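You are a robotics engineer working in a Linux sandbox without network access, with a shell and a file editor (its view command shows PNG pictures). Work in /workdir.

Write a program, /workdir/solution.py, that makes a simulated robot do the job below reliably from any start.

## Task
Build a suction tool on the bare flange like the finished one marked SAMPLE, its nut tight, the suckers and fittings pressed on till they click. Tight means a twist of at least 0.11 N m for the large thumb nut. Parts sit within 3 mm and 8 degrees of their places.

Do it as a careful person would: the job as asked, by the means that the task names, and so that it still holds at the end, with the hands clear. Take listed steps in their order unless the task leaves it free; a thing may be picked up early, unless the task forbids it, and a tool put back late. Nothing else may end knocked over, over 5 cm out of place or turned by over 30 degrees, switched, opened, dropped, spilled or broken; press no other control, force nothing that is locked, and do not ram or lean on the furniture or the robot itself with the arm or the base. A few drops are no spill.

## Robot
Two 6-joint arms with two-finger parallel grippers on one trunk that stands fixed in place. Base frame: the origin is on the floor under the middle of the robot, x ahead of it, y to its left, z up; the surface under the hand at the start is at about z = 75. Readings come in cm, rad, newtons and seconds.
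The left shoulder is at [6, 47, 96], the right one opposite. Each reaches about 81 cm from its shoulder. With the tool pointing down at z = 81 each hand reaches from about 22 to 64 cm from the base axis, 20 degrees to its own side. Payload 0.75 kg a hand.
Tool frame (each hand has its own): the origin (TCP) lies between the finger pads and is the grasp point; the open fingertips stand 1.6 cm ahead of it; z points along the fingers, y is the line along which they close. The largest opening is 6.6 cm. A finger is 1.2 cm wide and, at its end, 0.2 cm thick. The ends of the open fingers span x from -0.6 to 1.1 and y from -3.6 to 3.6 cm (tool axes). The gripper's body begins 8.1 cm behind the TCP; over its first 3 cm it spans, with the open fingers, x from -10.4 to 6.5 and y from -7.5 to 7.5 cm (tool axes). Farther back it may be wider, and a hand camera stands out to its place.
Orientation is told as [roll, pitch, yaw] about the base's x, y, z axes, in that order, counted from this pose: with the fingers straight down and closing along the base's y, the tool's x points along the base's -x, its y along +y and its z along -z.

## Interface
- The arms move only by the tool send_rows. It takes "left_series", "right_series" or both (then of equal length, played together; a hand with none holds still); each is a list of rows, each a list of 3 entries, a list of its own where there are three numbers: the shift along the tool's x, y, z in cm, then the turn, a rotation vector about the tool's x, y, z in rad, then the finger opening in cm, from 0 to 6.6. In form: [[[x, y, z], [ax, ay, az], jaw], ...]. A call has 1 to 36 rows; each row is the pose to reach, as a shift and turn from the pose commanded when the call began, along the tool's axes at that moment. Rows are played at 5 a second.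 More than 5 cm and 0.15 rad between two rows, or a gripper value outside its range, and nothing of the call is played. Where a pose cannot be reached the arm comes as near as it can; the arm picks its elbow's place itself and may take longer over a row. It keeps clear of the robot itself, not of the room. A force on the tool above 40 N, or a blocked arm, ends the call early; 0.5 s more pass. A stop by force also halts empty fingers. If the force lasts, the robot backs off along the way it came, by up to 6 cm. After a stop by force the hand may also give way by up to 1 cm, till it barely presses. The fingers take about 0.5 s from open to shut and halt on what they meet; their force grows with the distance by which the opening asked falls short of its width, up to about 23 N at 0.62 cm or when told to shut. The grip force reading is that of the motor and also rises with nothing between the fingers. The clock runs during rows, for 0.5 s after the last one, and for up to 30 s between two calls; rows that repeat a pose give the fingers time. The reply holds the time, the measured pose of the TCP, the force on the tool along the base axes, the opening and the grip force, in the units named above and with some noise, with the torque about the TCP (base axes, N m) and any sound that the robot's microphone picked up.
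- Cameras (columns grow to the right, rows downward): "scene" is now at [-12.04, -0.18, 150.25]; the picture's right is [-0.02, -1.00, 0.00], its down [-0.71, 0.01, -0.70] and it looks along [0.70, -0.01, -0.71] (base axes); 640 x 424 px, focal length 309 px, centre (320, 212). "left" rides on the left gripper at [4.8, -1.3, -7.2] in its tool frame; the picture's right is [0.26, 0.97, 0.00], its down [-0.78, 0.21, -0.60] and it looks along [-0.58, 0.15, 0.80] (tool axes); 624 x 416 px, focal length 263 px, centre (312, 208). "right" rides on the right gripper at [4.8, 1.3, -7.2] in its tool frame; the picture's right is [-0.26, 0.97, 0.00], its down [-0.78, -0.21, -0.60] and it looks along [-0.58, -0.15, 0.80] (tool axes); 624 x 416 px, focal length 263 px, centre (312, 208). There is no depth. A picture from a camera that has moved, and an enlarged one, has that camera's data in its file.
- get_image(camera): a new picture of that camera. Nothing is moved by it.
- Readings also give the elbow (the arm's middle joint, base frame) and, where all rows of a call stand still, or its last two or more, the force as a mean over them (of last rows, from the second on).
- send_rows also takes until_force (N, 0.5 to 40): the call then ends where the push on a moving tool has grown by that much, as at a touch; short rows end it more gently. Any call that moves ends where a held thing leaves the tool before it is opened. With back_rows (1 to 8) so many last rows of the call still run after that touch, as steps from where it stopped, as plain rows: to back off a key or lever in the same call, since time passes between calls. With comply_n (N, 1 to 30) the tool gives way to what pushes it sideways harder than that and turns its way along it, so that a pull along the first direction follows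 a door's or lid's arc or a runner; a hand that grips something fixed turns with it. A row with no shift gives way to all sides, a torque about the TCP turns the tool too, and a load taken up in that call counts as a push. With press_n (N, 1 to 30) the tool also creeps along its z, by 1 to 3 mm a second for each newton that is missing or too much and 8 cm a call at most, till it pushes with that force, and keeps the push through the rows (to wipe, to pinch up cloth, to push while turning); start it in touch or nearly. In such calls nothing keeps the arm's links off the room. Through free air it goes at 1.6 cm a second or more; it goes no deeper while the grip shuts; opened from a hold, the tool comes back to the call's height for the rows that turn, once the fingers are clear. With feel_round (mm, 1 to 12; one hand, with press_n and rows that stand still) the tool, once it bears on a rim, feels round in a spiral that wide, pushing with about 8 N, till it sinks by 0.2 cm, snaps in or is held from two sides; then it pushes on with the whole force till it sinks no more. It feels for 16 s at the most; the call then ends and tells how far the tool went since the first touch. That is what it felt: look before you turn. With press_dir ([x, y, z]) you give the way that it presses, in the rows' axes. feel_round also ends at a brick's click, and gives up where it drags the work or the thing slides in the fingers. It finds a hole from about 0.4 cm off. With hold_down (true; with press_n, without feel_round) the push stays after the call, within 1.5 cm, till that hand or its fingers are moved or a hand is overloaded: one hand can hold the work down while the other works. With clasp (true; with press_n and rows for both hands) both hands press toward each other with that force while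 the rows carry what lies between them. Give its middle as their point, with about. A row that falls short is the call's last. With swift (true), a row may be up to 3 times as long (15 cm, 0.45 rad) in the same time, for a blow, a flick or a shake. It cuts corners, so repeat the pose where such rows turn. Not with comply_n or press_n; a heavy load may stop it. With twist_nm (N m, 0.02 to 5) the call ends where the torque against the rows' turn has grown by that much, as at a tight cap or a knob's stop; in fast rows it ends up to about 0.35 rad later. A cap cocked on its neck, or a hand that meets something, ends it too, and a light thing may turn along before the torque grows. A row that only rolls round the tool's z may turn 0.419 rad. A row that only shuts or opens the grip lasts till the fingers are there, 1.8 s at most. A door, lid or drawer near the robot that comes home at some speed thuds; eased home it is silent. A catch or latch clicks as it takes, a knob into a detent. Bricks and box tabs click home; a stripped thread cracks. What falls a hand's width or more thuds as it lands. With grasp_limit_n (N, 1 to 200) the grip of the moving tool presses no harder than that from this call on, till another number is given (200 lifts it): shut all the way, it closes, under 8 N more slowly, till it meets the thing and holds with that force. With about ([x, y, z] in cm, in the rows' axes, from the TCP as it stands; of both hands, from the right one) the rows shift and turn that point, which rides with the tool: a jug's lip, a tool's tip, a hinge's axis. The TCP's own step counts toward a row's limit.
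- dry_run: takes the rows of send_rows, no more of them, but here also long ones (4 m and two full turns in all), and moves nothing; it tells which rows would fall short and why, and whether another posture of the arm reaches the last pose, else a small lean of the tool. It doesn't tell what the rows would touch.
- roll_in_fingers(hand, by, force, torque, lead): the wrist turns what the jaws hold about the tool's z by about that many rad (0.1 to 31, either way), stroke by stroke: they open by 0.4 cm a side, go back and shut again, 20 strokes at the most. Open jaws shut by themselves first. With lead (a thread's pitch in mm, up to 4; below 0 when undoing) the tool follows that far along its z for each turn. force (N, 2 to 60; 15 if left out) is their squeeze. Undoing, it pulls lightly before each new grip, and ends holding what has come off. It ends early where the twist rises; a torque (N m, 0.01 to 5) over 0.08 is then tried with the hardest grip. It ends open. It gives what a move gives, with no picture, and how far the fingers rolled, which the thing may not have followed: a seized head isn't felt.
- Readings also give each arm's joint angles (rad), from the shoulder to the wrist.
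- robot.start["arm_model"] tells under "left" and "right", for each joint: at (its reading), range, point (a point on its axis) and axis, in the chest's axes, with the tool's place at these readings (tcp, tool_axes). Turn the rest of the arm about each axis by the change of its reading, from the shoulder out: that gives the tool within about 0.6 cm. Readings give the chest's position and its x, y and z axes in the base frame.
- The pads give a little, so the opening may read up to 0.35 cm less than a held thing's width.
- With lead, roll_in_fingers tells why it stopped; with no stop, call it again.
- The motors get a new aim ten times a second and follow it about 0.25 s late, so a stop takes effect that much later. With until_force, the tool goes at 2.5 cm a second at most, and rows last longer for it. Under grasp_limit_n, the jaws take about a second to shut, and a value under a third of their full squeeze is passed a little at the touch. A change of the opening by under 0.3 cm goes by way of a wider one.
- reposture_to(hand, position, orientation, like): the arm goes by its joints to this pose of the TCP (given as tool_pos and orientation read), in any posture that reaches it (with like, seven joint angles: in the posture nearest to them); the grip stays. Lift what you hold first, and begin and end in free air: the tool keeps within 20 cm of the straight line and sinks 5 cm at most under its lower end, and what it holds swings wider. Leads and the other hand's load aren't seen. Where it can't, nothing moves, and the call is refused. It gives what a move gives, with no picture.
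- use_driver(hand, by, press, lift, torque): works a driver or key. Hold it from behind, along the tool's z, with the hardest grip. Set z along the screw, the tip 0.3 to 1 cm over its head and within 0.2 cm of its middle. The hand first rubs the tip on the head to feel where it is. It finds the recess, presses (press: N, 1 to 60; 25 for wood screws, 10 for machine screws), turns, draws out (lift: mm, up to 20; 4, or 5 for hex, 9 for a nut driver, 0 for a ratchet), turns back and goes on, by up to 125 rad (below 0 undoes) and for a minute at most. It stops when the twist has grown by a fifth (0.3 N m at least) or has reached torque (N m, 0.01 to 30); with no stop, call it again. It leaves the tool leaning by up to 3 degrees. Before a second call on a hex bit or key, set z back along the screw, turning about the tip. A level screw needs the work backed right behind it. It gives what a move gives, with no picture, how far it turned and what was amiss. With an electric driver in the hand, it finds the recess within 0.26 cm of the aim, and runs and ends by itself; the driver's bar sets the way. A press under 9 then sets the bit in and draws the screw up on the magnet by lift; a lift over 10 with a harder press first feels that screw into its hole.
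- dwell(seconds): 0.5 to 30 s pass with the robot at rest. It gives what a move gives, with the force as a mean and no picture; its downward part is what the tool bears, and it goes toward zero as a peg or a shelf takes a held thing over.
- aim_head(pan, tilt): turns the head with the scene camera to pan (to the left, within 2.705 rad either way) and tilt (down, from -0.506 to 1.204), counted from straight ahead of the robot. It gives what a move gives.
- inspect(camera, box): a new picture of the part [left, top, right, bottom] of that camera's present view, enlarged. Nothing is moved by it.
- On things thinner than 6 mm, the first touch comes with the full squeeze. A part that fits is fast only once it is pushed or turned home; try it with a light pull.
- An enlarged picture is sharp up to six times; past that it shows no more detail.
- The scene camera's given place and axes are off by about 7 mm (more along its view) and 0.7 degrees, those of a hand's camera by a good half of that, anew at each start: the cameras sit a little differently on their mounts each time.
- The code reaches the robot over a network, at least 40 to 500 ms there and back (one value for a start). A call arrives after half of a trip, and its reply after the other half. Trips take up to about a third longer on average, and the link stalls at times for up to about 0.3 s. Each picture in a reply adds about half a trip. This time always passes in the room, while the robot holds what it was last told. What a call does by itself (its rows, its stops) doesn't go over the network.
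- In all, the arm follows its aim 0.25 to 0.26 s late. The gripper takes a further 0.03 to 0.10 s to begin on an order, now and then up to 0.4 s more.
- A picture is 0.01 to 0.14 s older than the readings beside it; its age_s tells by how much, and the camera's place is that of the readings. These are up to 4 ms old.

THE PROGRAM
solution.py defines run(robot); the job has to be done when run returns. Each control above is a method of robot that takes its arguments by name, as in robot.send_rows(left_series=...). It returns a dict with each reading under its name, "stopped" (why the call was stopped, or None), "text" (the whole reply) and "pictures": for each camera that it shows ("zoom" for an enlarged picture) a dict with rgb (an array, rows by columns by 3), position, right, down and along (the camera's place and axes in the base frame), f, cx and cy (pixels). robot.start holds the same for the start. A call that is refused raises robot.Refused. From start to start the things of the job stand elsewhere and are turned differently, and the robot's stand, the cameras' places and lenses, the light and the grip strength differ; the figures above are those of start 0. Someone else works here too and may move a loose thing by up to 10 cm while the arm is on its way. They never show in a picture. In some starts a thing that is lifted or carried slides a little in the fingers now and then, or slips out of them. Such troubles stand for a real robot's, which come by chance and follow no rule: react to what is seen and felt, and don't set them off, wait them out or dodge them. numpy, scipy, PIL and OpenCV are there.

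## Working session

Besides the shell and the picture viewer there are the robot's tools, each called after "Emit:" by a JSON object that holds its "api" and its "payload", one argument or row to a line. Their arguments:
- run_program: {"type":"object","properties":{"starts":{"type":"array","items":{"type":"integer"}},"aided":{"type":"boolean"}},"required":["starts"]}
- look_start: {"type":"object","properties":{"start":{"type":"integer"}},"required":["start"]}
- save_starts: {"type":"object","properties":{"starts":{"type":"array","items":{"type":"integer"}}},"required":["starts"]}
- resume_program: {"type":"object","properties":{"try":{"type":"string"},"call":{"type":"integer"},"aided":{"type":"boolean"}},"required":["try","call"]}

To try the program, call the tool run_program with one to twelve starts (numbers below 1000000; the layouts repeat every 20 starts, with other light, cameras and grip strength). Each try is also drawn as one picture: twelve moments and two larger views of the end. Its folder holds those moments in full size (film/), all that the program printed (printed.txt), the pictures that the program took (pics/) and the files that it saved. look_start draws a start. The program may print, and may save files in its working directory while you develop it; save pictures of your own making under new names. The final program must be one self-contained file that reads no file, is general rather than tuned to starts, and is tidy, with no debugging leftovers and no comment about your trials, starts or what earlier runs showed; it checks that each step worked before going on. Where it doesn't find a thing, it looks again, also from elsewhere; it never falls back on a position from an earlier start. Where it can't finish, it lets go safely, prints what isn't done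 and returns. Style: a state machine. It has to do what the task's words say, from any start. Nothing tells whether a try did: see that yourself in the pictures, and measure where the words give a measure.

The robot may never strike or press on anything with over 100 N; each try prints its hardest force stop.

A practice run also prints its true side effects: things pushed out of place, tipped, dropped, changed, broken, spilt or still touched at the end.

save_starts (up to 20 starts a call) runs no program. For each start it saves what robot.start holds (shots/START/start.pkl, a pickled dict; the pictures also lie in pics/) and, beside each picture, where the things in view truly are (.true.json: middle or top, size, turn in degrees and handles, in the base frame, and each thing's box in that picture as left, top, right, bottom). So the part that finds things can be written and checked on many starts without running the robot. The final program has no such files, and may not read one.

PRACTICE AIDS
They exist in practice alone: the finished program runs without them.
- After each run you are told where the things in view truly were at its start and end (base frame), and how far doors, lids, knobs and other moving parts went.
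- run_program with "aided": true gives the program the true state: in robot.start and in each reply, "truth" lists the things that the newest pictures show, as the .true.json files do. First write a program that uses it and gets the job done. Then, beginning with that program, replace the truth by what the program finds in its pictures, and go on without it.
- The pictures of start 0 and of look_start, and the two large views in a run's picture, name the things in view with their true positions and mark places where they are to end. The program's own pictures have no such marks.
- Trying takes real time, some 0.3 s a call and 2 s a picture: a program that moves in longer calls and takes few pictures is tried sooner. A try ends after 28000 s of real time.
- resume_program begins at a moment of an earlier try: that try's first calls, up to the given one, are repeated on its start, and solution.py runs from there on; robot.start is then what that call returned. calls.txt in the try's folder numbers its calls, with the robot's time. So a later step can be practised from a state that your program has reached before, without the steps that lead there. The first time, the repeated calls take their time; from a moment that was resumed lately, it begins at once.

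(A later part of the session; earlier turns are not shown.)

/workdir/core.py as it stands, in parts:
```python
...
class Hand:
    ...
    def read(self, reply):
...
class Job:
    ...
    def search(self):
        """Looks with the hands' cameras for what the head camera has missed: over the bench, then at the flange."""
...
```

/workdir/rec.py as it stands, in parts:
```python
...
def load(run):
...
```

```bash
cd /workdir; awk '/== RECOVER call 700/{f=1} f{print; n++} n>22{exit}' runs/037_start62/dev.txt | cut -c1-260; cat pic.py; sed -n '434,455p' runs/037_start62/calls.txt | cut -c1-200; tail -3 runs/037_start62/calls.txt | cut -c1-200; ls runs/037_start62 runs/037_start62/pics | head -20
```

```text
== RECOVER call 700 t 1325.8 real 1548 
== SURVEY call 701 t 1330.1 real 1555 
      !! 702 {'heard': 'pop'}
  stock True [('flang', [34.7, -11.4])]
== SEARCH call 710 t 1336.2 real 1578 
  stock True [('flang', [34.7, -11.4]), ('sucke', [31.5, -18.1], 73)]
== SEAT call 713 t 1354.9 real 1591 right sucker cost 7.5 lean 2 head -7 [ 36.26 -23.91  81.63] -> [ 34.15 -17.    81.29] first sucker on the black arm
PRINT 714 SEAT: the sucker is no longer in the fingers 
== RECOVER call 714 t 1361.0 real 1595 
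  release 714 [-2.77 -6.67  0.35] [ -0.2  -1.9 -39.8] Fz 2.3
== SURVEY call 718 t 1368.7 real 1602 
  stock True [('flang', [34.7, -11.4])]
== CHECK call 728 t 1380.0 real 1626 
  sight 730 flange 0.67/1090 [ 35.51 -11.5   75.07] [ -0.25  -0.17 -93.59] TRUE fla [34.6, -11.7] z75.0 tilt0 yaw-95.0
  onflange sucker 0.21/75 0.13/72 [ 0.03 -0.19 -0.91] [-2.35 -2.97 -0.04]
  sight 732 flange 0.69/966 [ 35.5  -11.43  75.04] [  0.12  -0.22 -93.85] TRUE fla [34.6, -11.7] z75.0 tilt0 yaw-95.0
  onflange sucker 0.08/128 0.07/105 [-0.09  0.11 -0.68] [-1.44  0.81  0.  ]
== SURVEY call 732 t 1401.1 real 1643 
  stock True [('flang', [34.7, -11.4])]
== SEARCH call 741 t 1409.5 real 1663 
  stock True [('flang', [34.7, -11.4]), ('sucke', [31.1, -19.3], 73)]
== EXAMINE call 743 t 1423.6 real 1673 
      !! 745 {'heard': 'thud, thud, thud'}
"""pic.py run call call ... [run call ...] -> v/a.png"""
import rec,sys,cv2,numpy as np
ims=[]; W=int(__import__('os').environ.get('W',468)); C=int(__import__('os').environ.get('C',3))
for a in sys.argv[1:]:
    if not a.isdigit(): L=rec.load('runs/'+a); continue
    for c,p in L[int(a)][2]['pictures'].items():
        im=cv2.resize(cv2.imread(p['file']),(W,W*2//3),interpolation=cv2.INTER_AREA); cv2.putText(im,a,(5,20),0,.6,(0,0,255),2); ims.append(im)
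while len(ims)%C: ims.append(0*ims[0])
cv2.imwrite('v/a.png',np.vstack([np.hstack(ims[i:i+C]) for i in range(0,len(ims),C)]))
434 866.5 s inspect
435 868.3 s send_rows
436 870.7 s send_rows
437 872.1 s send_rows
438 873.7 s send_rows
439 875.3 s send_rows
440 876.9 s send_rows
441 878.6 s send_rows
442 880.2 s send_rows
443 881.8 s send_rows
444 883.5 s send_rows
445 885.1 s send_rows
446 886.7 s send_rows
447 888.4 s send_rows
448 890.0 s send_rows
449 891.6 s send_rows
450 893.2 s send_rows
451 894.9 s send_rows
452 896.5 s send_rows
453 898.1 s send_rows
454 899.5 s send_rows
455 901.7 s send_rows
944 2041.0 s send_rows
945 2041.5 s inspect
946 2048.2 s send_rows
runs/037_start62:
calls.txt
ck
core_used.txt
dev.txt
film
film.png
log.pkl
pics
printed.txt
solution.py

runs/037_start62/pics:
1000_zoom.json
1000_zoom.png
1006_zoom.json
1006_zoom.png
1009_zoom.json
1009_zoom.png
308_zoom.json
```

```bash
cd /workdir; cat t37.py; python3 t37.py 031 033 036 2>&1 | tail -32; cat rec.py
```

```text
"""after the snap: measured/true tilts, and final ones"""
import re,glob,sys,rec,collections
H=collections.Counter()
for d in sorted(sum([glob.glob(f'/workdir/runs/{a}*') for a in sys.argv[1:]],[])):
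    out=[]; on=False; suc=True
    for l in open(d+'/dev.txt'):
        if l.startswith('== SEAT'): suc='sucker' in l.split('cost')[0]
        if not suc: continue
        if 'snap' in l: on=True; out.append('|')
        if 'pop' in l: out.append('POP')
        m=re.search(r'(seat|release) (\d+) .*?(?:err )?\[([^\]]*)\] \[([^\]]*)\] Fz (\S+)(?: TRUE suc \[.*?\] z\S+ tilt(\d+))?',l)
        if m and on:
            a=list(map(float,m[4].split())); out.append('%s%.1f/%s'%('R' if m[1][0]=='r' else '',(a[0]**2+a[1]**2)**.5,m[6] or m[2]))
            if m[1][0]=='r': on=False
    T=[r['truth'] for n,k,r in rec.load(d)[-8:] if r.get('truth')]
    fin=max(([t['tilt'] for t in x if 'sucker' in t['name'] and t['centre'][2]>80] for x in T[::-1]),key=len,default=[]); H.update(fin)
    print(d.split('start')[-1],*out,'final',fin)
print(sorted(H.items()))
42 | 0.7/2 R0.7/478 | 4.2/3 0.4/1 R0.4/524 | 3.2/3 0.1/2 R0.1/565 | 2.2/2 R2.2/594 final [0, 1, 2, 0]
50 | 2.2/3 R2.2/426 | 2.3/1 R2.3/460 | 1.9/1 R1.9/492 | 0.8/2 R0.8/528 final [2, 1, 1, 0]
51 | 1.9/5 R1.9/400 | 1.9/0 R1.9/429 | 1.3/1 R1.3/458 | 2.5/1 R2.5/492 final [1, 1, 1, 3]
52 | 0.5/1 R0.5/487 | 1.9/1 R1.9/522 | 1.8/1 R1.8/575 | 0.2/2 R0.2/614 final [3, 1, 1, 1]
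53 | 2.1/2 R2.1/436 | 0.2/2 R0.2/470 | 3.3/2 1.9/2 R1.9/510 | 1.9/5 R1.9/543 final [2, 6, 0, 2]
54 | 0.2/1 R0.2/472 | 2.8/2 R2.8/501 | 1.7/0 R1.7/529 | 0.8/1 R0.8/561 final [3, 0, 2, 1]
55 | 1.0/1 R1.0/459 | 1.5/2 R1.5/490 | 2.5/1 R2.5/521 | 1.3/1 R1.3/551 final [1, 2, 1, 1]
56 | 2.5/2 R2.5/485 | 1.1/3 R1.1/518 | 0.4/6 R0.4/605 | 3.0/3 0.9/2 R0.9/649 final [2, 1, 2, 1]
57 | 2.5/4 R2.5/397 | 0.5/3 R0.5/434 | 0.6/3 R0.6/476 | 1.3/1 R1.3/512 final [0, 1, 1, 1]
58 | 1.1/2 R1.1/477 | 1.0/1 R1.0/509 | 1.3/4 R1.3/543 | 2.9/4 0.2/1 R0.2/583 final [1, 0, 2, 0]
59 | 3.2/1 0.4/2 R0.4/419 | 1.0/1 R1.0/452 | 2.5/2 R2.5/490 | 2.2/0 R2.2/522 final [2, 1, 2, 1]
60 | 0.4/2 R0.4/441 | 0.6/1 R0.6/471 | 3.3/1 0.1/2 R0.1/507 | 1.0/2 R1.0/543 final [1, 1, 1, 1]
61 | 2.2/4 R2.2/479 | 0.1/2 R0.1/514 | 0.2/2 R0.2/551 | 5.3/4 0.4/2 R0.4/589 final [1, 0, 3, 0]
62 final []
63 | 0.4/2 R0.4/491 | 0.4/2 R0.4/525 | 1.8/1 R1.8/558 final [1, 1, 1, 2]
64 | 0.4/2 R0.4/406 | 1.0/1 R1.0/439 | 2.4/4 R2.4/471 | 1.0/1 R1.0/501 final [1, 0, 1, 3]
65 | 2.1/1 R2.1/410 | 4.6/4 0.2/1 R0.2/450 | 1.1/2 R1.1/482 | 0.6/3 R0.6/516 final [1, 0, 0, 1]
66 | 1.6/1 R1.6/375 | 1.8/1 R1.8/403 | 3.0/1 0.7/2 R0.7/489 final [1, 1, 1, 1]
67 | 0.9/2 R0.9/403 | 2.1/1 R2.1/464 | 1.6/3 R1.6/498 | 3.1/5 1.1/3 R1.1/540 final [0, 0, 1, 2]
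68 | 1.1/1 R1.1/438 | 0.4/2 R0.4/500 | 2.9/1 0.9/3 R0.9/540 | 2.5/4 R2.5/574 final [1, 3, 0, 0]
69 | 3.3/2 0.4/2 R0.4/512 | 0.7/0 R0.7/545 | 2.5/2 R2.5/577 | 1.2/3 R1.2/609 final [0, 3, 1, 1]
70 | 1.8/1 R1.8/423 | 1.6/1 R1.6/454 | 4.2/4 0.9/1 R0.9/499 | 1.3/1 R1.3/544 final [1, 2, 2, 2]
71 | 2.2/1 R2.2/445 | 3.8/3 4.0/6 1.2/3 R1.2/486 | 2.5/1 R2.5/521 | 1.5/1 R1.5/554 final [2, 3, 2, 1]
62 | 0.7/1 R0.7/537 | 4.3/10 0.2/5 R0.2/583 | 1.2/1 R1.2/617 final [1, 1, 3, 2]
72 | 1.4/2 R1.4/411 | 0.8/2 R0.8/448 | 0.2/0 R0.2/480 | 1.3/1 R1.3/512 final [2, 1, 0, 1]
73 | 1.8/2 R1.8/538 | 3.2/1 0.6/2 R0.6/577 | 1.6/2 R1.6/609 | 3.6/3 0.6/1 R0.6/648 final [3, 0, 2, 0]
74 | 5.1/4 0.5/1 R0.5/487 | 3.0/1 0.7/2 R0.7/526 | 0.4/2 R0.4/562 | 1.7/4 R1.7/591 final [1, 1, 0, 2]
75 | 1.4/2 R1.4/453 | 1.7/3 R1.7/488 | 1.1/1 R1.1/524 | 0.7/2 R0.7/553 final [1, 1, 0, 1]
76 | 0.9/2 R0.9/460 | 2.6/1 R2.6/490 | 2.1/0 R2.1/559 | 4.3/3 0.7/2 R0.7/603 final [1, 1, 2, 0]
[(0, 24), (1, 54), (2, 23), (3, 10), (6, 1)]
"""dev only: records every call of a try, for offline study"""
import pickle,glob,os,time,numpy as np,cv2
class Rec:
    def __init__(s,robot):
        s._r=robot; s.start=robot.start; s.Refused=robot.Refused
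        s.f=open('log.pkl','wb'); s._put('start',{},robot.start)
    def _put(s,name,kw,r):
        r=dict(r); r['pictures']={c:{k:v for k,v in p.items() if k!='rgb'} for c,p in r.get('pictures',{}).items()}
        pickle.dump((name,kw,r),s.f); s.f.flush()
    def note(s,**kw):
        pickle.dump(('note',kw,{'pictures':{}}),s.f); s.f.flush()
    def __getattr__(s,name):
        def f(**kw):
            try: r=getattr(s._r,name)(**kw)
            except s.Refused as e:
                s._put(name,kw,{'refused':str(e)}); raise
            s._put(name,kw,r); return r
        return f
class Pic(dict):
    def __missing__(s,k):
        if k=='rgb': return np.ascontiguousarray(cv2.imread(s['file'])[...,::-1])
        raise KeyError(k)
def folder(run):
    return glob.glob(f'/workdir/runs/{int(run):03d}_*')[0] if str(run).isdigit() else run
def load(run):
    d=folder(run); out=[]
    with open(d+'/log.pkl','rb') as f:
        while True:
            try: out.append(pickle.load(f))
            except EOFError: break
    files=sorted(glob.glob(d+'/pics/*.png'),key=lambda x:int(os.path.basename(x).split('_')[0]))
    by={}
    for x in files: by.setdefault(os.path.basename(x)[:-4].split('_')[1],[]).append(x)
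    for c in by:
        users=[r for n,kw,r in out if c in r['pictures']]
        fs=by[c][len(by[c])-len(users):]
        for r,x in zip(users,fs): r['pictures'][c]=Pic(r['pictures'][c],file=x)
    return out
```

```bash
cd /workdir; cat > t45.py <<'E'
import glob,re,collections
out=collections.defaultdict(list)
for d in sorted(glob.glob('runs/0*')):
    try: L=open(d+'/dev.txt').read().split('\n')
    except: continue
    cur=''
    for i,l in enumerate(L):
        if l.startswith('== SEAT'): cur=next((k for k in ('sucker','hose','silencer') if k in l.split('cost')[0]),'other')
        if 'pull test' in l:
            ok='True' in l
            S=[x for x in L[max(i-12,0):i] if ' seat ' in x][-3:]
            S=S[:-1] if ok else S[-2:]
            def h(x):
                m=re.search(r'err \[([^\]]*)\].*Fz (\S+)',x); return '%.2f/%s'%(float(m[1].split()[2]),m[2])
            out[cur,ok].append(d[5:8]+':'+'>'.join(map(h,S)))
for k,v in out.items(): print(k,len(v),' '.join(v))
E
python3 t45.py
```

```text
('sucker', True) 13 020:-0.18/4.1>0.08/-5.4 020:-0.07/4.9>0.14/-6.5 020:-0.39/7.5>-0.04/-7.1 020:-2.22/2.0>-1.40/-5.1 020:-0.03/17.5>0.09/-7.5 032:-0.31/4.7>-0.00/-7.1 032:-0.26/14.0>0.22/-6.3 032:-0.31/5.2>0.05/-6.8 032:-0.33/4.3>-0.36/-6.9 032:-0.21/8.2>0.18/-5.1 033:-0.25/6.7>0.11/-5.6 033:-0.17/11.8>0.12/-7.4 036:-0.14/7.8>0.17/-5.1
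('hose', True) 7 020:0.03/17.4>0.02/-9.0 023:0.03/20.0>0.03/-6.9 031:-0.01/16.7>0.02/-6.2 032:-0.03/18.5>-0.00/-8.2 032:-0.04/19.4>-0.03/-6.7 034:-0.00/19.8>0.00/-8.8 035:-0.07/18.3>-0.07/-6.7
('silencer', True) 11 020:-0.41/6.0>-0.37/-8.0 029:0.01/17.9>0.01/-8.2 029:-0.06/19.2>-0.06/-6.8 029:-0.12/6.5>-0.10/-5.5 031:-0.07/18.5>-0.05/-7.2 032:-0.09/17.0>-0.09/-7.6 032:-0.06/12.2>-0.08/-7.7 033:-0.12/17.0>-0.08/-7.2 033:-0.04/20.2>-0.05/-6.9 033:-0.01/16.2>-0.02/-5.5 034:-0.25/5.0>-0.26/-8.1
('sucker', False) 1 037:-0.27/7.6>0.33/-5.3
```

```bash
cd /workdir; cat src/f_planning.py
```

```text
# ---------------------------------------------------------------- planning

class Relief:
    """How high things stand over each cell of the bench, grown sideways by several margins."""

    MARGINS = (0.0, 0.2, 0.4, 0.8, 1.6)

    def __init__(self, bodies=(), heights=None):
        if heights is None:
            heights = np.zeros((round((FAR - NEAR) / CELL), round(2 * SIDE / CELL)), np.float32)
        solids = [apply(frame, corners) for shape, frame in bodies for corners in shape.solids]
        for corners in sorted(solids, key=lambda corners: corners[:, 2].max()):
            cv2.fillConvexPoly(heights, cv2.convexHull(self.cells(corners)), corners[:, 2].max() - BENCH)
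        self.heights = heights
        self.layers = np.dstack([cv2.dilate(heights, disc(margin / CELL)) for margin in self.MARGINS])
        self.layers[self.layers == 0] = -np.inf

    @staticmethod
    def cells(points):
        return np.int32(([SIDE, FAR] - points[..., 1::-1]) / CELL)

    def overlap(self, points):
        """For each set of points and each margin, how far the points would have to rise to be clear."""
        cells = self.cells(points).clip(0, np.array(self.layers.shape[1::-1]) - 1)
        return (self.layers[cells[..., 1], cells[..., 0]] - np.float32(points[..., 2:] - BENCH)).max(-2)

    def crowding(self, points, costs, steep=0.0):
        """For each set of points, the cost of the narrowest margin that it breaks; more beside something steep."""
        overlap = self.overlap(points)
        return np.where(overlap > -0.5 * np.array(self.MARGINS), costs * (1 + steep * (overlap > 1)), 0).max(-1)


class Bench:
    """What is known about the things on the bench, and how far the tool is built."""

    SEARCH_ORDER = (BLACK_ARM, WHITE_ARM, COLLAR, SUCKER, HOSE_FITTING, SILENCER, NUT)
    ROBOT = (ROBOT_DECK, pose([0.8, 0, 0.8]))  # with the distance that the arms keep from it

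    def __init__(self):
        self.flange, self.sample, self.loose = None, None, []
        self.done, self.tight = [], False
        self.clutter = Relief()
        self.flange_was = None  # its pose before the last survey
        self.mirages = []       # parts that a closer look or a try to pick them did not bear out

    @property
    def next_steps(self):
        left = [step for step in STEPS if step not in self.done]
        return [step for step in left if step.kind is left[0].kind]

    @property
    def missing(self):
        """The kind of thing that is needed next but hasn't been found."""
        if self.flange is None:
            return FLANGE
        return next((step.kind for step in self.next_steps if not self.parts(step.kind)), None)

    def parts(self, kind):
        return [thing for thing in self.loose if thing.kind is kind]

    def bodies(self, without=None):
        things = [thing for thing in (self.flange, *self.loose) if thing not in (None, without)]
        return [(thing.shape, thing.frame) for thing in things] + [(SAMPLE, self.sample)] * (self.sample is not None)

    def relief(self, without=None):
        return Relief(self.bodies(without) + [self.ROBOT])

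    def take_stock(self, survey):
        """Looks in the survey for whatever isn't known yet."""
        for body in self.bodies():
            survey.note(*body)
        if self.sample is None:
            self.sample = survey.find_sample()
        if self.flange is None:
            self.flange = survey.find_flange(self.flange_kind, assembly(self.done, self.tight), self.flange_was)
        for kind in self.SEARCH_ORDER:
            missing = sum(step.kind is kind and step not in self.done for step in STEPS) - len(self.parts(kind))
            if missing > 0:
                self.loose += survey.find_parts(kind, missing, [one.middle for one in self.mirages if one.kind is kind])

    def gap_to_plate(self, point):
        """How far a point lies beside the flange's plate, seen from above; less than zero over it."""
        return (abs(apply(inv(self.flange.frame), point)[:2]) - PLATE[0]).max()

    def rests_near(self, kind, place, yaw):
        """Poses in which a part may rest at a place, flat or propped on something, each with its spread."""
        gap = self.gap_to_plate(place)
        for frames, turn in kind.ways_to_rest(place, yaw):
            for frame in frames:
                yield shifted(frame, PLATE_TOP * (gap < 0) * UP), np.array([0.7, 0.7, 0.1, 0.004, 0.004, turn])
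                if abs(gap) < 2 or not kind.round:
                    yield shifted(frame, UP), np.array([0.7, 0.7, 0.6, 0.15, 0.15, max(turn, 0.12)])

    def search_flange(self, picture):
        """Looks for the missing part on the flange's plate and close around it."""
        kind, fits = self.missing, []
        picture.blockers.append((self.flange.shape, self.flange.frame))
        for place in apply(self.flange.frame, grid(*PLATE[0] + 1, 2.6)):
            for yaw in [0] if kind.round else np.arange(8) * np.pi / 8:
                fits += [fit([picture], kind.shape, frame, spread, pose(apply(frame, kind.middle)), 1)
                         for frame, spread in self.rests_near(kind, place, yaw) if kind.round or tilt(frame) < 0.5]
        for found in sorted(fits, key=lambda one: -one.matched * one.share):
            thing = Thing(kind, kind.shape, found.frame, True)
            if found.share > 0.5 and all(norm(thing.middle - other.middle) > 1.2 for other in self.mirages):
                self.loose.append(thing)
                return

    def best_rest(self, thing, pictures):
        """The pose of a part that matches two pictures best, after the share of its edges that match."""
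        rests = [(thing.frame, np.array([0.5, 0.5, 0.06, 0.004, 0.004, 0.06])),
                 *self.rests_near(thing.kind, thing.middle, bearing(thing.frame[:3, 0]))]
        options = []
        for frame, spread in rests:
            first = fit(pictures[:1], thing.shape, frame, spread)
            second = fit(pictures[1:], thing.shape, first.frame, np.maximum(spread / 3, [0, 0, 0.06, 0, 0, 0]))
            share = (first.matched + second.matched) / max(first.seen + second.seen, 60)
            if not thing.kind.round:
                pins = np.r_[pictures[0].shows_pins(thing.shape, first.frame),
                             pictures[1].shows_pins(thing.shape, second.frame)]
                share *= pins.sum() / max(len(pins), 20)
            options.append((share - 0.5 * spread[3], second.frame))
        return max(options, key=lambda option: option[0])

    @property
    def flange_kind(self):
        return FLANGE_WITH_NUT if self.tight else FLANGE

    def rebuild(self):
        self.flange.kind, self.flange.shape = self.flange_kind, assembly(self.done, self.tight)

    def free_spots(self, thing, work_place, count):
        """Poses with room for the thing and the fingers, far apart and as near to both arms as can be."""
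        room = grid(*thing.shape.corners[:, :2].max(0) + ([1.6, 1.6] if thing.kind.round else [0.8, 1.8]), 1.5)
        spots = grid(13, 24, 1.0) + [39, 0, BENCH]
        relief = Relief(self.bodies(thing) + [(assembly(STEPS), work_place), self.ROBOT])
        for yaw in [0] if thing.kind.round else np.arange(8) * np.pi / 8:
            points = spots[:, None] + room @ rot(-yaw * UP)
            costs = (relief.crowding(points, (np.inf, 4, 3, 2, 1)) + self.clutter.crowding(points, (30, 4, 3, 2, 1))
                     + 0.4 * norm(spots[:, :2] - [33, 0]))
            for _ in range(count):
                if np.isfinite(costs.min()):
                    spot = spots[costs.argmin()]
                    costs[norm(spots - spot) < 6] = np.inf
                    yield on_bench(spot, yaw)

    def work_place(self, hands, hemmed):
        """Where to build: upright under both hands, and away from parts that the flange now hems in.

        Gives the flange's pose there (None to leave it where it is) and the parts that are in the way.
        """
        here = levelled(self.flange.frame)
        frames = np.array([here] + [on_bench(spot, bearing(here[:3, 0]) + turn) for turn in (0, 0.4, -0.4)
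                                    for spot in np.mgrid[28:49:1.0, -14:15:1.0].reshape(2, -1).T])
        moving = np.arange(len(frames)) > 0
        near, far = np.sort([norm(frames[:, :2, 3] - hand.shoulder[:2]) for hand in hands], 0)
        plate = apply_each(frames, grid(*PLATE[0], 1.8))
        costs = (100 * (near > np.where(moving, 56.0, 57.3)) + np.interp(far, [53, 58, 61, 72], [0, 1.5, 8, 14])
                 + 7 * ramp(frames[:, 0, 3], 35, 25) ** 2
                 + moving * ((12 if self.done else 2.5) + 0.03 * norm(frames[:, :3, 3] - here[:3, 3])
                             + norm(frames[:, :3, 0] - here[:3, 0]) + self.clutter.crowding(plate, (30, 9, 6, 3, 1))))
        pins = np.array([(rot(drift * UP) @ step.seat[:3, 3])[:2] for step in STEPS if step.carrier for drift in (0, -0.3)])
        blocking = []
        for thing in self.loose:
            points = apply_each(np.linalg.inv(frames), apply(thing.frame, np.vstack(thing.shape.points)[::7]))[..., :2]
            gap = norm((abs(points) - PLATE[0]).clip(min=0)).min(1)
            blocks = moving & (gap < 1.3)
            if thing.kind in (NUT, SUCKER, WHITE_ARM):
                blocks |= norm(points[:, :, None] - pins).min((1, 2)) < np.where(moving, 3.2, 2.3)
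            blocking.append(blocks)
            costs += np.where(blocks, 4, 0.4 * moving * ramp(gap, 2.5, 1.3)) + 60 * (thing in hemmed) * ramp(gap, 5, 3)
        best = costs.argmin()
        return frames[best] if best else None, [thing for thing, blocks in zip(self.loose, blocking) if blocks[best]]


@dataclass
class Transfer:
    """How a thing gets from one pose to another."""

    cost: float
    thing: Thing
    hand: Hand
    grasp: np.ndarray   # the tool in the thing's frame
    width: float        # of the thing in this grasp
    start: np.ndarray
    end: np.ndarray
    step: Step = None   # the step that it does, unless it only puts the thing down


class Planner:
    """Chooses the hand and the grasp for one thing. A thing that is held keeps those of its transfer."""

    DETOUR = 6.0  # the cost of putting the thing down and picking it up again

    def __init__(self, bench, hands, thing, holding=None):
        self.bench, self.thing, self.kind = bench, thing, thing.kind
        if holding:
            self.hands, self.grasps, self.width = [holding.hand], holding.grasp[None], holding.width
        elif thing.upright or self.kind.round:
            self.hands, self.grasps, self.width = hands, self.kind.grasps, self.kind.width
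        else:
            self.hands, self.grasps, self.width = hands, EDGE_GRASPS, ARM_THICKNESS
        self.by_edge = self.width != self.kind.width
        self.relief = bench.relief(thing)
        self.at_start = np.zeros((1, 1, 1)) if holding else self.costs(thing.frame, PICK_SPARE)

    def costs(self, frame, spare, facing=None):
        """What it costs to hold the thing at this frame, by hand, symmetry and grasp."""
        tools = frame @ self.kind.symmetries[:, None] @ self.grasps
        costs = np.array([hand.strain(tools) for hand in self.hands])
        if self.by_edge:
            costs += 12 * abs(self.grasps[:, 1, 1])
        else:
            costs += np.where(abs(tools[..., 2, 1]) > 0.4, np.inf, (tools[..., 2, 1] / 0.15) ** 2)
        usable = np.isfinite(costs).any(0)
        points = apply_each(tools[usable], gripper_points(self.width + spare))
        lowest = points[..., 2].min(1, initial=np.inf) - apply(frame, self.thing.shape.corners)[:, 2].min()
        costs[:, usable] += (self.relief.crowding(points, (np.inf, 7, 3.5, 1.0, 0.2), steep=2)
                             + self.bench.clutter.crowding(points, (5, 3, 2, 1, 0.3)) + 20 * ramp(lowest, 0.15, -0.3))
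        if facing is not None:
            off_middle = norm(apply_each(self.grasps, FINGERTIP[None])[:, 0, :2])
            costs += 0.1 * tools[..., :2, 0] @ (facing - frame[:3, 3])[:2] + 20 * ramp(off_middle, 0.7, 4)
        return costs

    def link(self, at_start, start, at_end, end, step=None):
        total = at_start.min(1) + at_end.min(1)
        hand, grasp = np.unravel_index(total.argmin(), total.shape)
        first, last = (self.kind.symmetries[costs[hand, :, grasp].argmin()] for costs in (at_start, at_end))
        return Transfer(total.min(), self.thing, self.hands[hand], self.grasps[grasp], self.width,
                        start @ first, end @ last, step)

    def to_frame(self, frame):
        return self.link(self.at_start, self.thing.frame, self.costs(frame, RELEASE_SPARE), frame)

    def in_place(self, step):
        """Takes hold of a part that is already on its way into its seat."""
        costs = self.costs(self.thing.frame, PICK_SPARE, self.bench.flange.position).clip(max=1e3)
        return self.link(costs, self.thing.frame, costs, self.thing.frame, step)

    def to_seat(self, step, flange, start=None):
        seat = flange @ step.seat
        origin = (self.at_start, self.thing.frame) if start is None else (self.costs(start, PICK_SPARE), start)
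        return self.link(*origin, self.costs(seat, RELEASE_SPARE, flange[:3, 3]), seat, step)

    def to_free_spot(self, hands, flange):
        """Puts the thing where it is out of the way and easy to take to its seat, standing if that can be."""
        step = next(step for step in STEPS if step.kind is self.kind and step not in self.bench.done)
        onward, options = Planner(self.bench, hands, self.thing), []
        for spot in self.bench.free_spots(self.thing, flange, 4):
            frames = [spot]
            if self.by_edge:
                frames = [self.kind.resting(apply(flat, [0, -1.4, 0]), spin(flat), TIPPING)
                          for flat in spot @ self.kind.symmetries]
            elif not self.thing.upright:
                frames += [self.kind.resting(spot[:3, 3], yaw, ON_SIDE) for yaw in np.arange(6) * np.pi / 3]
            for frame in frames:
                options.append(self.to_frame(frame))
                options[-1].cost += self.DETOUR + min(onward.to_seat(step, flange, frame).cost, 30 + 10 * tilt(frame))
        if not options:
            raise Setback(f"there is no room for the {self.kind.name}")
        return min(options, key=lambda transfer: transfer.cost)
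```

```bash
cd /workdir; python3 - <<'E'
import rec
L=rec.load('runs/037_start62')
print(len(L))
for i in range(370,420):
    if L[i][2].get('pictures'): print(i,i+263,L[i][0],L[i][1])
E
cat src/c_vision.py
```

```text
684
374 637 inspect {'camera': 'right', 'box': [107, 42, 519, 316]}
376 639 inspect {'camera': 'right', 'box': [107, 43, 515, 315]}
377 640 inspect {'camera': 'right', 'box': [126, 52, 553, 337]}
379 642 inspect {'camera': 'right', 'box': [108, 43, 514, 314]}
380 643 inspect {'camera': 'right', 'box': [145, 76, 557, 351]}
385 648 inspect {'camera': 'right', 'box': [108, 43, 513, 313]}
386 649 inspect {'camera': 'right', 'box': [142, 72, 567, 355]}
388 651 inspect {'camera': 'right', 'box': [108, 43, 513, 313]}
389 652 inspect {'camera': 'right', 'box': [140, 74, 570, 360]}
391 654 inspect {'camera': 'right', 'box': [108, 43, 513, 313]}
392 655 inspect {'camera': 'right', 'box': [139, 75, 576, 367]}
395 658 inspect {'camera': 'right', 'box': [108, 44, 513, 315]}
396 659 inspect {'camera': 'right', 'box': [140, 79, 578, 371]}
399 662 inspect {'camera': 'right', 'box': [103, 45, 516, 320]}
400 663 inspect {'camera': 'right', 'box': [133, 93, 585, 395]}
404 667 inspect {'camera': 'right', 'box': [146, 69, 555, 341]}
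406 669 inspect {'camera': 'right', 'box': [126, 37, 531, 307]}
408 671 inspect {'camera': 'right', 'box': [121, 43, 521, 310]}
409 672 inspect {'camera': 'right', 'box': [132, 43, 532, 310]}
411 674 inspect {'camera': 'right', 'box': [178, 29, 449, 210]}
413 676 inspect {'camera': 'right', 'box': [146, 35, 487, 262]}
417 680 inspect {'camera': 'right', 'box': [111, 44, 516, 314]}
418 681 inspect {'camera': 'right', 'box': [78, 79, 543, 390]}
# ---------------------------------------------------------------- measuring in pictures

class Picture:
    """A picture with its camera's pose, and the (shape, pose) pairs that block its view."""

    DIRECTIONS = 8

    def __init__(self, shot, frame=None, blockers=()):
        self.rgb = np.ascontiguousarray(shot["rgb"], np.uint8)
        self.size = np.array(self.rgb.shape[1::-1])
        self.focal = shot["f"]
        self.centre = np.array([shot["cx"], shot["cy"]]) - 0.5
        self.frame = self.given_frame(shot) if frame is None else frame
        self.blockers = list(blockers)

    @staticmethod
    def given_frame(shot):
        return rigid(pose(shot["position"], np.array([shot["right"], shot["down"], shot["along"]]).T))

    @property
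    def eye(self):
        return self.frame[:3, 3]

    @property
    def lens(self):
        return np.array([[self.focal, 0, self.centre[0]], [0, self.focal, self.centre[1]], [0, 0, 1]])

    def project(self, points):
        local = (np.asarray(points) - self.eye) @ self.frame[:3, :3]
        return self.centre + self.focal * local[..., :2] / np.maximum(local[..., 2:], 0.01)

    def at_height(self, pixels, z):
        """Where the rays through these pixels meet the level z."""
        flat = (np.asarray(pixels, float) - self.centre) / self.focal
        rays = np.concatenate([flat, np.ones_like(flat[..., :1])], -1) @ self.frame[:3, :3].T
        return self.eye + rays * (z - self.eye[2]) / np.minimum(rays[..., 2:], -1e-3)

    def shows(self, pixels, border=3):
        return ((pixels > border) & (pixels < self.size - 1 - border)).all(-1)

    def blocked(self, points):
        hidden = np.zeros(len(points), bool)
        for shape, frame in self.blockers:
            back = inv(frame)
            hidden |= shape.hides(apply(back, self.eye), apply(back, points), 0.08)
        return hidden

    @cached_property
    def tones(self):
        """Brightness and two colour differences, on a scale that evens out the light."""
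        root = np.sqrt(cv2.GaussianBlur(self.rgb.astype(np.float32), (0, 0), 0.9) + 8)
        return cv2.transform(root, np.float32([[0.4, 0.4, 0.4], [1, -1, 0], [0.5, 0.5, -1]]))

    @cached_property
    def gradient(self):
        """The direction and the strength of the change of colour at each pixel."""
        smooth = cv2.GaussianBlur(self.tones, (0, 0), 0.8)
        dx, dy = cv2.Sobel(smooth, -1, 1, 0) / 8, cv2.Sobel(smooth, -1, 0, 1) / 8
        xx, xy, yy = (np.einsum("ijk,ijk->ij", one, other) for one, other in ((dx, dx), (dx, dy), (dy, dy)))
        return 0.5 * np.arctan2(2 * xy, xx - yy), np.sqrt(xx + yy)

    @cached_property
    def edge_distances(self):
        """For each direction, every pixel's distance from the nearest edge that faces that way."""
        angle, strength = self.gradient
        strength = strength * (100 / max(0.045, 2.2 * np.median(strength)))
        edges = cv2.Canny(np.int16(strength * np.cos(angle)), np.int16(strength * np.sin(angle)),
                          100, 200, L2gradient=True) > 0
        maps = np.full((self.DIRECTIONS, self.size[1] + 2, self.size[0] + 2), 999, np.float32)
        for index in range(self.DIRECTIONS):
            facing = np.cos(2 * (angle - index * np.pi / self.DIRECTIONS)) > 0.75
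            maps[index, 1:-1, 1:-1] = cv2.distanceTransform(np.uint8(~(edges & facing)), cv2.DIST_L2, 3).clip(max=999)
        return maps

    @cached_property
    def brassy(self):
        """The pixels on and beside things that are much yellower than the bench."""
        yellow = self.tones[..., 2] / self.tones[..., 0]
        return cv2.dilate(yellow, np.ones((7, 7))) > np.median(yellow) + 0.1

    def shows_pins(self, shape, frame):
        """For each point in view on a cross arm's pins, whether there is brass to be seen."""
        points = self.visible_edges(shape, frame)[0]
        columns, rows = np.int32(self.project(apply(frame, points[points[:, 2] > 1.1 * ARM_THICKNESS]))).T
        return self.brassy[rows, columns]

    def edge_distance(self, pixels, normals):
        direction = np.rint(np.arctan2(normals[..., 1], normals[..., 0]) * self.DIRECTIONS / np.pi)
        at = np.clip(np.rint(pixels) + 1, 0, self.size + 1).astype(int)
        return self.edge_distances[direction.astype(int) % self.DIRECTIONS, at[..., 1], at[..., 0]]

    def trace(self, points, tangents):
        """The pixels of edge points and the edges' normals there."""
        pixels = self.project(points)
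        along = unit(self.project(points + 0.01 * tangents) - pixels)
        return pixels, along[..., ::-1] * [1, -1]

    def visible_edges(self, shape, frame):
        """The edge points and tangents in view, in the shape's own frame."""
        eye = apply(inv(frame), self.eye)
        points, tangents = shape.edges(eye)
        placed = apply(frame, points)
        seen = self.shows(self.project(placed)) & ~shape.hides(eye, points) & ~self.blocked(placed)
        return points[seen], tangents[seen]

    def edge_offsets(self, pixels, normals, reach):
        """How far along each normal the likeliest edge lies, and how much it can be trusted."""
        offsets = np.arange(-reach - 1.5, reach + 1.6, 0.5)
        across = pixels[:, None] + offsets[:, None] * normals[:, None]
        along = (normals[:, ::-1] * [1, -1])[:, None]
        profile = sum(cv2.remap(self.tones, np.float32(across + side * along), None, cv2.INTER_LINEAR,
                                borderMode=cv2.BORDER_REPLICATE) for side in range(-2, 3)) / 5
        slope = norm(profile[:, 2:] - profile[:, :-2])
        before, here, after, offsets = slope[:, :-2], slope[:, 1:-1], slope[:, 2:], offsets[2:-2]
        trust = np.where((here >= before) & (here > after), np.clip((here - 0.06) / 0.25, 0, 1), 0)
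        best = np.arange(len(pixels)), (trust * np.exp(-(offsets / reach) ** 2 * 1.4)).argmax(1)
        fine = (before - after)[best] / (4 * (before - 2 * here + after)[best] - 1e-9)
        return offsets[best[1]] + fine.clip(-0.5, 0.5), trust[best]


@dataclass
class Fit:
    frame: np.ndarray
    matched: float  # how many of the shape's edge points lie on edges of the pictures
    seen: int       # how many are in view

    @property
    def share(self):
        return self.matched / max(self.seen, 30)


def moved(frame, pivot, six):
    return pivot @ motion(six) @ inv(pivot) @ frame


def rough_fits(picture, shape, frame, pivot, spread, count):
    """A few distinct offsets from the frame at which the shape's edges lie near the picture's."""
    points, tangents = picture.visible_edges(shape, frame)
    if len(points) < 12:
        return []
    chance = np.random.default_rng(0)
    chosen = chance.permutation(len(points))[:110]
    local = inv(pivot) @ frame
    points, tangents = apply(local, points[chosen]), tangents[chosen] @ local[:3, :3].T

    def traced(offsets):
        turns = (pivot[:3, :3] @ Rotation.from_rotvec(offsets[:, 3:]).as_matrix()).transpose(0, 2, 1)
        return picture.trace(points @ turns + apply(pivot, offsets[:, :3])[:, None], tangents @ turns)

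    pixels = traced(np.vstack([np.zeros(6), np.diag(spread) * 0.01]))[0]
    rates = (pixels[1:] - pixels[0]).reshape(6, -1) / 0.01
    metric = rates @ rates.T / len(points)
    blur = max(2.5, 0.3 * np.sqrt(np.linalg.eigvalsh(metric)[-1]))
    trials = np.vstack([np.zeros(6), chance.normal(size=(1200, 6)) * 1.2])
    while True:
        nearness = 1 / (1 + (picture.edge_distance(*traced(trials * spread)) / blur) ** 2)
        ranked = trials[np.argsort(0.003 * (trials ** 2).sum(1) - nearness.mean(1))]
        leaders = []
        while len(ranked) and len(leaders) < 10:
            leaders.append(ranked[0])
            apart = ranked - ranked[0]
            ranked = ranked[((apart @ metric) * apart).sum(1) > (1.2 * blur) ** 2]
        if blur <= 2.5:
            return [leader * spread for leader in leaders[:count]]
        scatter = np.linalg.cholesky(np.linalg.inv(metric / (0.7 * blur) ** 2 + 2 * np.eye(6)))
        parents = np.array(leaders)[(chance.random(500) ** 2 * len(leaders)).astype(int)]
        trials = np.vstack([leaders, parents + chance.normal(size=(500, 6)) @ scatter.T])
        blur *= 0.65


def fine_fit(pictures, shape, frame, pivot, spread, six):
    """Draws the shape onto the nearest edges, starting at the offset six."""
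    for index, reach in enumerate((7, 5, 4, 3, 2, 2)):
        current = moved(frame, pivot, six)
        if index % 3 == 0:
            samples = [(picture, *picture.visible_edges(shape, current)) for picture in pictures]
            samples = [sample for sample in samples if len(sample[1])]
            if not samples:
                return Fit(current, 0, 0)
        nudged = [moved(frame, pivot, six + 1e-4 * axis) for axis in np.eye(6)]
        rows = []
        for picture, points, tangents in samples:
            pixels, normals = picture.trace(apply(current, points), tangents @ current[:3, :3].T)
            rates = [((picture.project(apply(other, points)) - pixels) * normals).sum(1) / 1e-4 for other in nudged]
            rows.append(np.column_stack([*rates, *picture.edge_offsets(pixels, normals, reach)]))
        rows = np.vstack(rows)
        rates, offsets, trust = rows[:, :6], rows[:, 6], rows[:, 7]
        prior, change = 3 / np.square(spread), np.zeros(6)
        for width in reach * np.array([0.9, 0.7, 0.55, 0.45]):
            weighted = rates.T * (trust / (1 + ((offsets - rates @ change) / width) ** 2) ** 2)
            change = np.linalg.solve(weighted @ rates + np.diag(prior), weighted @ offsets - prior * six)
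        six = six + change
    current = moved(frame, pivot, six)
    near = np.concatenate([
        picture.edge_distance(*picture.trace(apply(current, points), tangents @ current[:3, :3].T)) < 2.5
        for picture, points, tangents in samples])
    matched = (near / (1 + ((offsets - rates @ change) / 1.5) ** 2)).sum()
    return Fit(current, matched - 0.3 * np.square(six / spread).sum(), len(near))


def fit(pictures, shape, frame, spread, pivot=None, starts=3):
    """Finds the shape near a frame that is known to within spread (shifts, turns) about pivot."""
    spread, frame = np.array(spread, float), rigid(frame)
    pivot = pose(frame[:3, 3]) if pivot is None else rigid(pivot)
    offsets = [np.zeros(6)] + (rough_fits(pictures[0], shape, frame, pivot, spread, starts) if starts else [])
    return max((fine_fit(pictures, shape, frame, pivot, spread, six) for six in offsets), key=lambda f: f.share)
```

```bash
cd /workdir; W=440 python3 pic.py 037_start62 374 376 399 404 408 417
```

```text
(no output)
```

View /workdir/v/a.png

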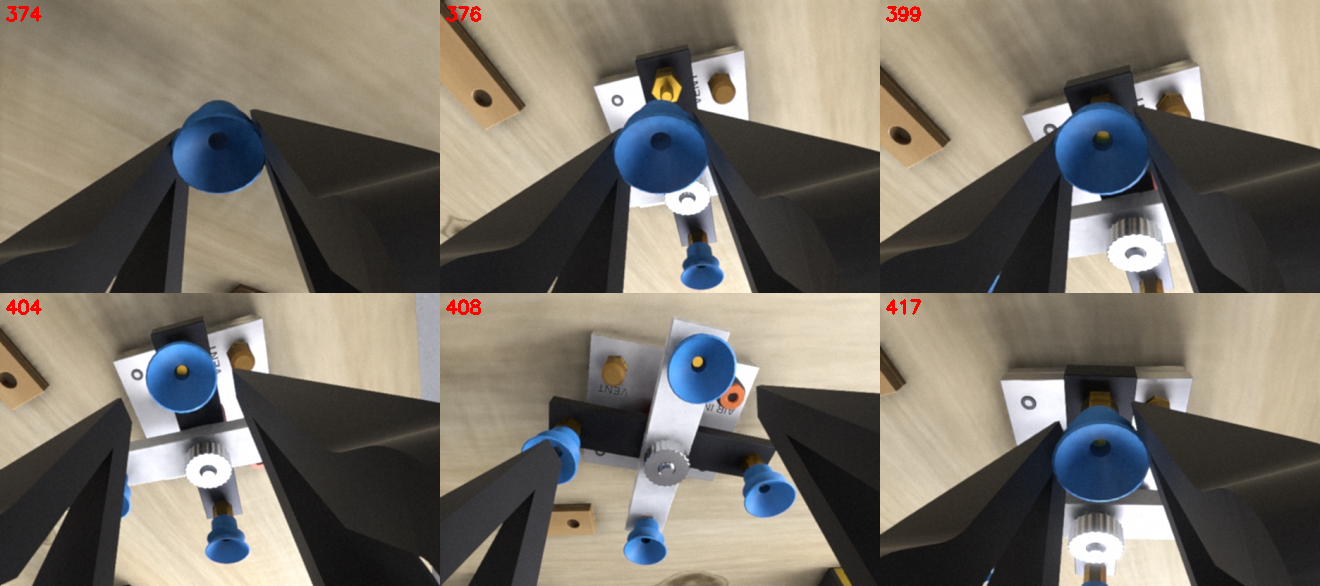

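```bash
cd /workdir; sed -n 1,130p src/b_shapes.py; cat t42.py | head -40; grep -n "def resumed" -A14 dev.py
```

```text
# ---------------------------------------------------------------- shapes

class Shape:
    """Sample points on the edges of a body, and the convex solids that it is made of."""

    def __init__(self):
        self.points, self.tangents, self.cones, self.solids = [], [], [], []

    def line(self, start, end, spacing=0.25):
        start, end = np.array(start, float), np.array(end, float)
        count = max(2, round(norm(end - start) / spacing))
        self.points.append(start + (np.arange(count)[:, None] + 0.5) / count * (end - start))
        self.tangents.append(np.tile(unit(end - start), (count, 1)))
        return self

    def outline(self, corners, z, spacing=0.25):
        corners = lifted(corners, z)
        for start, end in zip(corners, np.roll(corners, -1, 0)):
            self.line(start, end, spacing)
        return self

    def circle(self, radius, z, at=(0, 0)):
        ring = polygon(1.0, round(10 + 35 * radius))
        self.points.append(lifted(radius * ring + at, z))
        self.tangents.append(lifted(ring[:, ::-1] * [-1, 1], 0))
        return self

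    def solid(self, lower, z_lower, upper, z_upper):
        self.solids.append(np.vstack([lifted(lower, z_lower), lifted(upper, z_upper)]))
        return self

    def prism(self, corners, bottom, top, spacing=0.25):
        self.outline(corners, top, spacing).outline(corners, bottom, 2 * spacing)
        for corner in corners:
            self.line([*corner, bottom], [*corner, top], spacing)
        return self.solid(corners, bottom, corners, top)

    def lathe(self, profile, rims, at=(0, 0)):
        """A turned body with a profile of (radius, z); rims lists the corners that show as edges."""
        for index in rims:
            self.circle(*profile[index], at)
        for (r0, z0), (r1, z1) in zip(profile, profile[1:]):
            if z1 > z0:
                self.cones.append((np.array(at, float), r0, z0, r1, z1))
                self.solid(polygon(r0, 20, at), z0, polygon(r1, 20, at), z1)
        return self

    def add(self, other, frame):
        """Takes in another shape that stands upright at this frame."""
        self.points += [apply(frame, points) for points in other.points]
        self.tangents += [tangents @ frame[:3, :3].T for tangents in other.tangents]
        self.solids += [apply(frame, corners) for corners in other.solids]
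        self.cones += [(apply(frame, [*at, 0])[:2], r0, z0 + frame[2, 3], r1, z1 + frame[2, 3])
                       for at, r0, z0, r1, z1 in other.cones]
        return self

    def edges(self, eye):
        """Edge points and their tangents, with the turned bodies' outlines as seen from eye."""
        sides = Shape()
        for at, r0, z0, r1, z1 in self.cones:
            toward = eye[:2] - at
            cosine = (r0 + (r1 - r0) * (eye[2] - z0) / (z1 - z0)) / max(norm(toward), 1e-6)
            if abs(cosine) < 0.95:
                for sign in (1, -1):
                    out = level(bearing(toward) + sign * np.arccos(cosine))[:2]
                    sides.line([*(at + r0 * out), z0], [*(at + r1 * out), z1], 0.15)
        return np.vstack(self.points + sides.points), np.vstack(self.tangents + sides.tangents)

    @cached_property
    def faces(self):
        return [np.unique(ConvexHull(corners).equations.round(6), axis=0) for corners in self.solids]

    @cached_property
    def corners(self):
        return np.vstack(self.solids)

    def hides(self, eye, points, margin=-0.005):
        """Which of the points lie behind the body, grown by margin."""
        hidden = np.zeros(len(points), bool)
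        for faces in self.faces:
            rate = (points - eye) @ faces[:, :3].T
            rate[abs(rate) < 1e-9] = 1e-9
            crossing = (margin - faces[:, :3] @ eye - faces[:, 3]) / rate
            enters = np.where(rate < 0, crossing, 0).max(1)
            hidden |= enters < np.where(rate > 0, crossing, 1).min(1).clip(max=1)
        return hidden


PLATE = rectangle(5.2, 4.6)
PLATE_TOP, POST_TOP, STUD_TOP = 1.5, 5.86, 7.66
AIR_IN, VENT = (-3.6, -3.0), (3.6, -3.0)
PIN_SPAN = 5.6


def flange_shape():
    shape = Shape().outline(PLATE, PLATE_TOP - 0.01).outline(PLATE, 0.55, 0.8)
    shape.solid(PLATE, 0, PLATE, PLATE_TOP - 0.01).outline(PLATE, 0.01, 0.8)
    for corner in PLATE:
        shape.line([*corner, 0], [*corner, PLATE_TOP])
    post, crown = rectangle(0.8, 0.55), rectangle(0.65, 0.4)
    shape.prism(post, PLATE_TOP, 5.7).outline(crown, POST_TOP).solid(post, 5.7, crown, POST_TOP)
    shape.lathe([(0.395, POST_TOP), (0.395, 7.42), (0.3, STUD_TOP)], [2])
    shape.circle(0.543, PLATE_TOP, AIR_IN).circle(0.386, PLATE_TOP, VENT)
    for screw in ((-4.0, 3.4), (4.0, 3.4)):
        shape.circle(0.387, 1.53, screw).circle(0.2, 1.55, screw)
    return shape


def cross_arm_shape(hole, shoulder):
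    shape = Shape().prism(rectangle(6.8, 1.3), 0.01, 0.99).outline(rectangle(*hole), 1.0, 0.15)
    for at in ((-PIN_SPAN, 0), (PIN_SPAN, 0)):
        shape.prism(polygon(0.64, 6, at), 1.0, shoulder)
        shape.lathe([(0.3, shoulder), (0.3, shoulder + 0.68), (0.2, shoulder + 0.8)], [0, 1, 2], at)
    return shape


FINGERTIP = np.array([0.36, 0.0, 1.53])  # the middle between the fingers' ends, in the tool frame


@lru_cache(maxsize=64)
def finger_shape(opening):
    """Both fingers in the tool frame."""
    shape = Shape()
    for sign in (1, -1):
        def placed(points, sign=sign):
            return (np.array(points) + [0, opening / 2, 0]) * [1, sign, 1]

        def slab(x_back, x_front, y_inner, y_outer, z):
            return [[x, y, z] for x in (x_back, x_front) for y in (y_inner, y_outer)]

"""replays recorded examinations"""
import os,sys,glob; os.chdir('/tmp'); sys.path.insert(0,'/workdir')
from dev import *
import dev,rec
exec(open('/workdir/t39.py').read().split('E=[]')[0].split('import dev,rec')[1])
def cases(pats,ok):
  for d in sorted(sum([glob.glob(f'/workdir/runs/{a}*') for a in pats],[])):
    L=None
    for c in sorted(glob.glob(d+'/ck/*_examine.pkl'),key=os.path.getmtime):
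        L=L or rec.load(d); n=int(os.path.basename(c).split('_')[0]); R=Fake(L,n)
        if L[0][2].get('clock',1)>0: break
        try:
            j=load_job(c,R); t=getattr(j,'suspect',None) or j.transfer.thing
            if not ok(t.kind): continue
            j.take_turn(j.nearest_hand(t)); P=[j.look_at(t,2.5) for _ in j.views_of(t.middle,4,2)]
        except Exception as e: continue
        P.sort(key=lambda p:-len(p.visible_edges(t.shape,t.frame)[0]))
        T=[x for x in R.last.get('truth',[]) if NAMES[t.kind.name] in x['name'] and norm(x['centre'][:2]-t.middle[:2])<5]
        yield d.split('/')[-1].replace('_start','_'),n,j,t,P,T[0] if T else None
if __name__=='__main__':
  for d,n,j,t,P,T in cases(sys.argv[1:],lambda k:not k.round):
    O=[]
    if n in (446,460,474,488,502,516,309,323,337,530,555): continue
    for frame,spread in [(t.frame,np.array([.5,.5,.06,.004,.004,.06])),*j.bench.rests_near(t.kind,t.middle,bearing(t.frame[:3,0]))]:
        a=fit(P[:1],t.shape,frame,spread); b=fit(P[1:],t.shape,a.frame,np.maximum(spread/3,[0,0,.06,0,0,0]))
        B=[]
        for p,f in zip(P,(a,b)):
            q=p.visible_edges(t.shape,f.frame)[0]; x,y=np.int32(p.project(apply(f.frame,q[q[:,2]>1.1]))).T; B+=list(p.brassy[y,x])
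        O.append(((a.matched+b.matched)/max(a.seen+b.seen,60)-.5*spread[3],(a.details+b.details)/2-.5*spread[3],sum(B)/max(len(B),20),len(B),np.degrees(tilt(b.frame))))
    O=np.array(O); S=O[:,0]*O[:,2]; k=S.argmax(); oth=abs(O[:,4]-O[k,4])>15
    print(d,n,t.kind.name[:3],T and T['tilt'],'| %.2f %.2f %.2f/%d %3d'%tuple(O[k]),'| %.2f %.2f %.2f/%d %3d'%tuple(O[oth][S[oth].argmax()]),flush=True)
128:def resumed(robot,now,folder,ck):
129-    robot.start=rec.load('/workdir/runs/'+folder)[0][2]; N[0]=int(ck.split('_')[0])
130-    return load_job(f'/workdir/runs/{folder}/ck/{ck}.pkl',robot)
```

```bash
cd /workdir; cat t39.py | head -30; python3 - <<'E'
import rec
L=rec.load('runs/037_start62')
print([t for t in L[399][2]['truth'] if 'sucker' in t['name']][0])
E
grep -n "solids\|\.corners" src/d_survey.py
```

```text
"""lean of seated suckers as measured in the final inspection, against the truth"""
import os,sys,glob; os.chdir('/tmp'); sys.path.insert(0,'/workdir')
from dev import *
import dev,rec
class Fake:
    Refused=RuntimeError
    def __init__(s,L,i): s.L=L; s.i=i; s.start=L[0][2]
    def __getattr__(s,n):
        def f(**k):
            s.i+=1; assert s.L[s.i][0]==n; s.last=s.L[s.i][2]; return s.last
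        return f
E=[]
for d in sorted(sum([glob.glob(f'/workdir/runs/{a}*') for a in sys.argv[1:]],[])):
    c=glob.glob(d+'/ck/*_inspect.pkl')
    if not c: continue
    L=rec.load(d); n=int(os.path.basename(c[0]).split('_')[0]); R=Fake(L,n)
    try: j=load_job(c[0],R)
    except Exception as e: continue
    print(d.split('/')[-1],end=' ')
    try:
        j.take_turn(j.nearest_hand(j.bench.flange))
        for _ in j.views_of_flange():
            fl=j.bench.flange
            p=j.sight(fl,0.4); print('|',end=' ')
            T=[t for t in R.last['truth'] if 'sucker' in t['name']]; F=[t for t in R.last['truth'] if 'flange' in t['name']][0]
            for step in STEPS[6:]:
                car=j.fit_on_flange(p,step.carrier,[0.04,0.04,0.04,0.01,0.01,0.03])
                seat=(car.frame@inv(step.carrier.seat) if car.share>SEEN else fl.frame)@step.seat
                p.blockers.append((assembly([o for o in j.bench.done if o is not step]),fl.frame))
                f=fit([p],SUCKER.shape,seat,[0.05,0.05,0.08,0.12,0.12,1e-4],shifted(seat,0.5*UP)); p.blockers.pop()
{'name': 'blue sucker', 'centre': [28.4, -0.3, 82.5], 'size': [2.7, 2.7, 2.1], 'yaw': -64.0, 'tilt': 1, 'foot_top_z': [81.4, 83.6]}
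63:        for corners in shape.solids:
197:        heights[self.cells[..., 0] < ROBOT_DECK.corners[:, 0].max()] = 11
```

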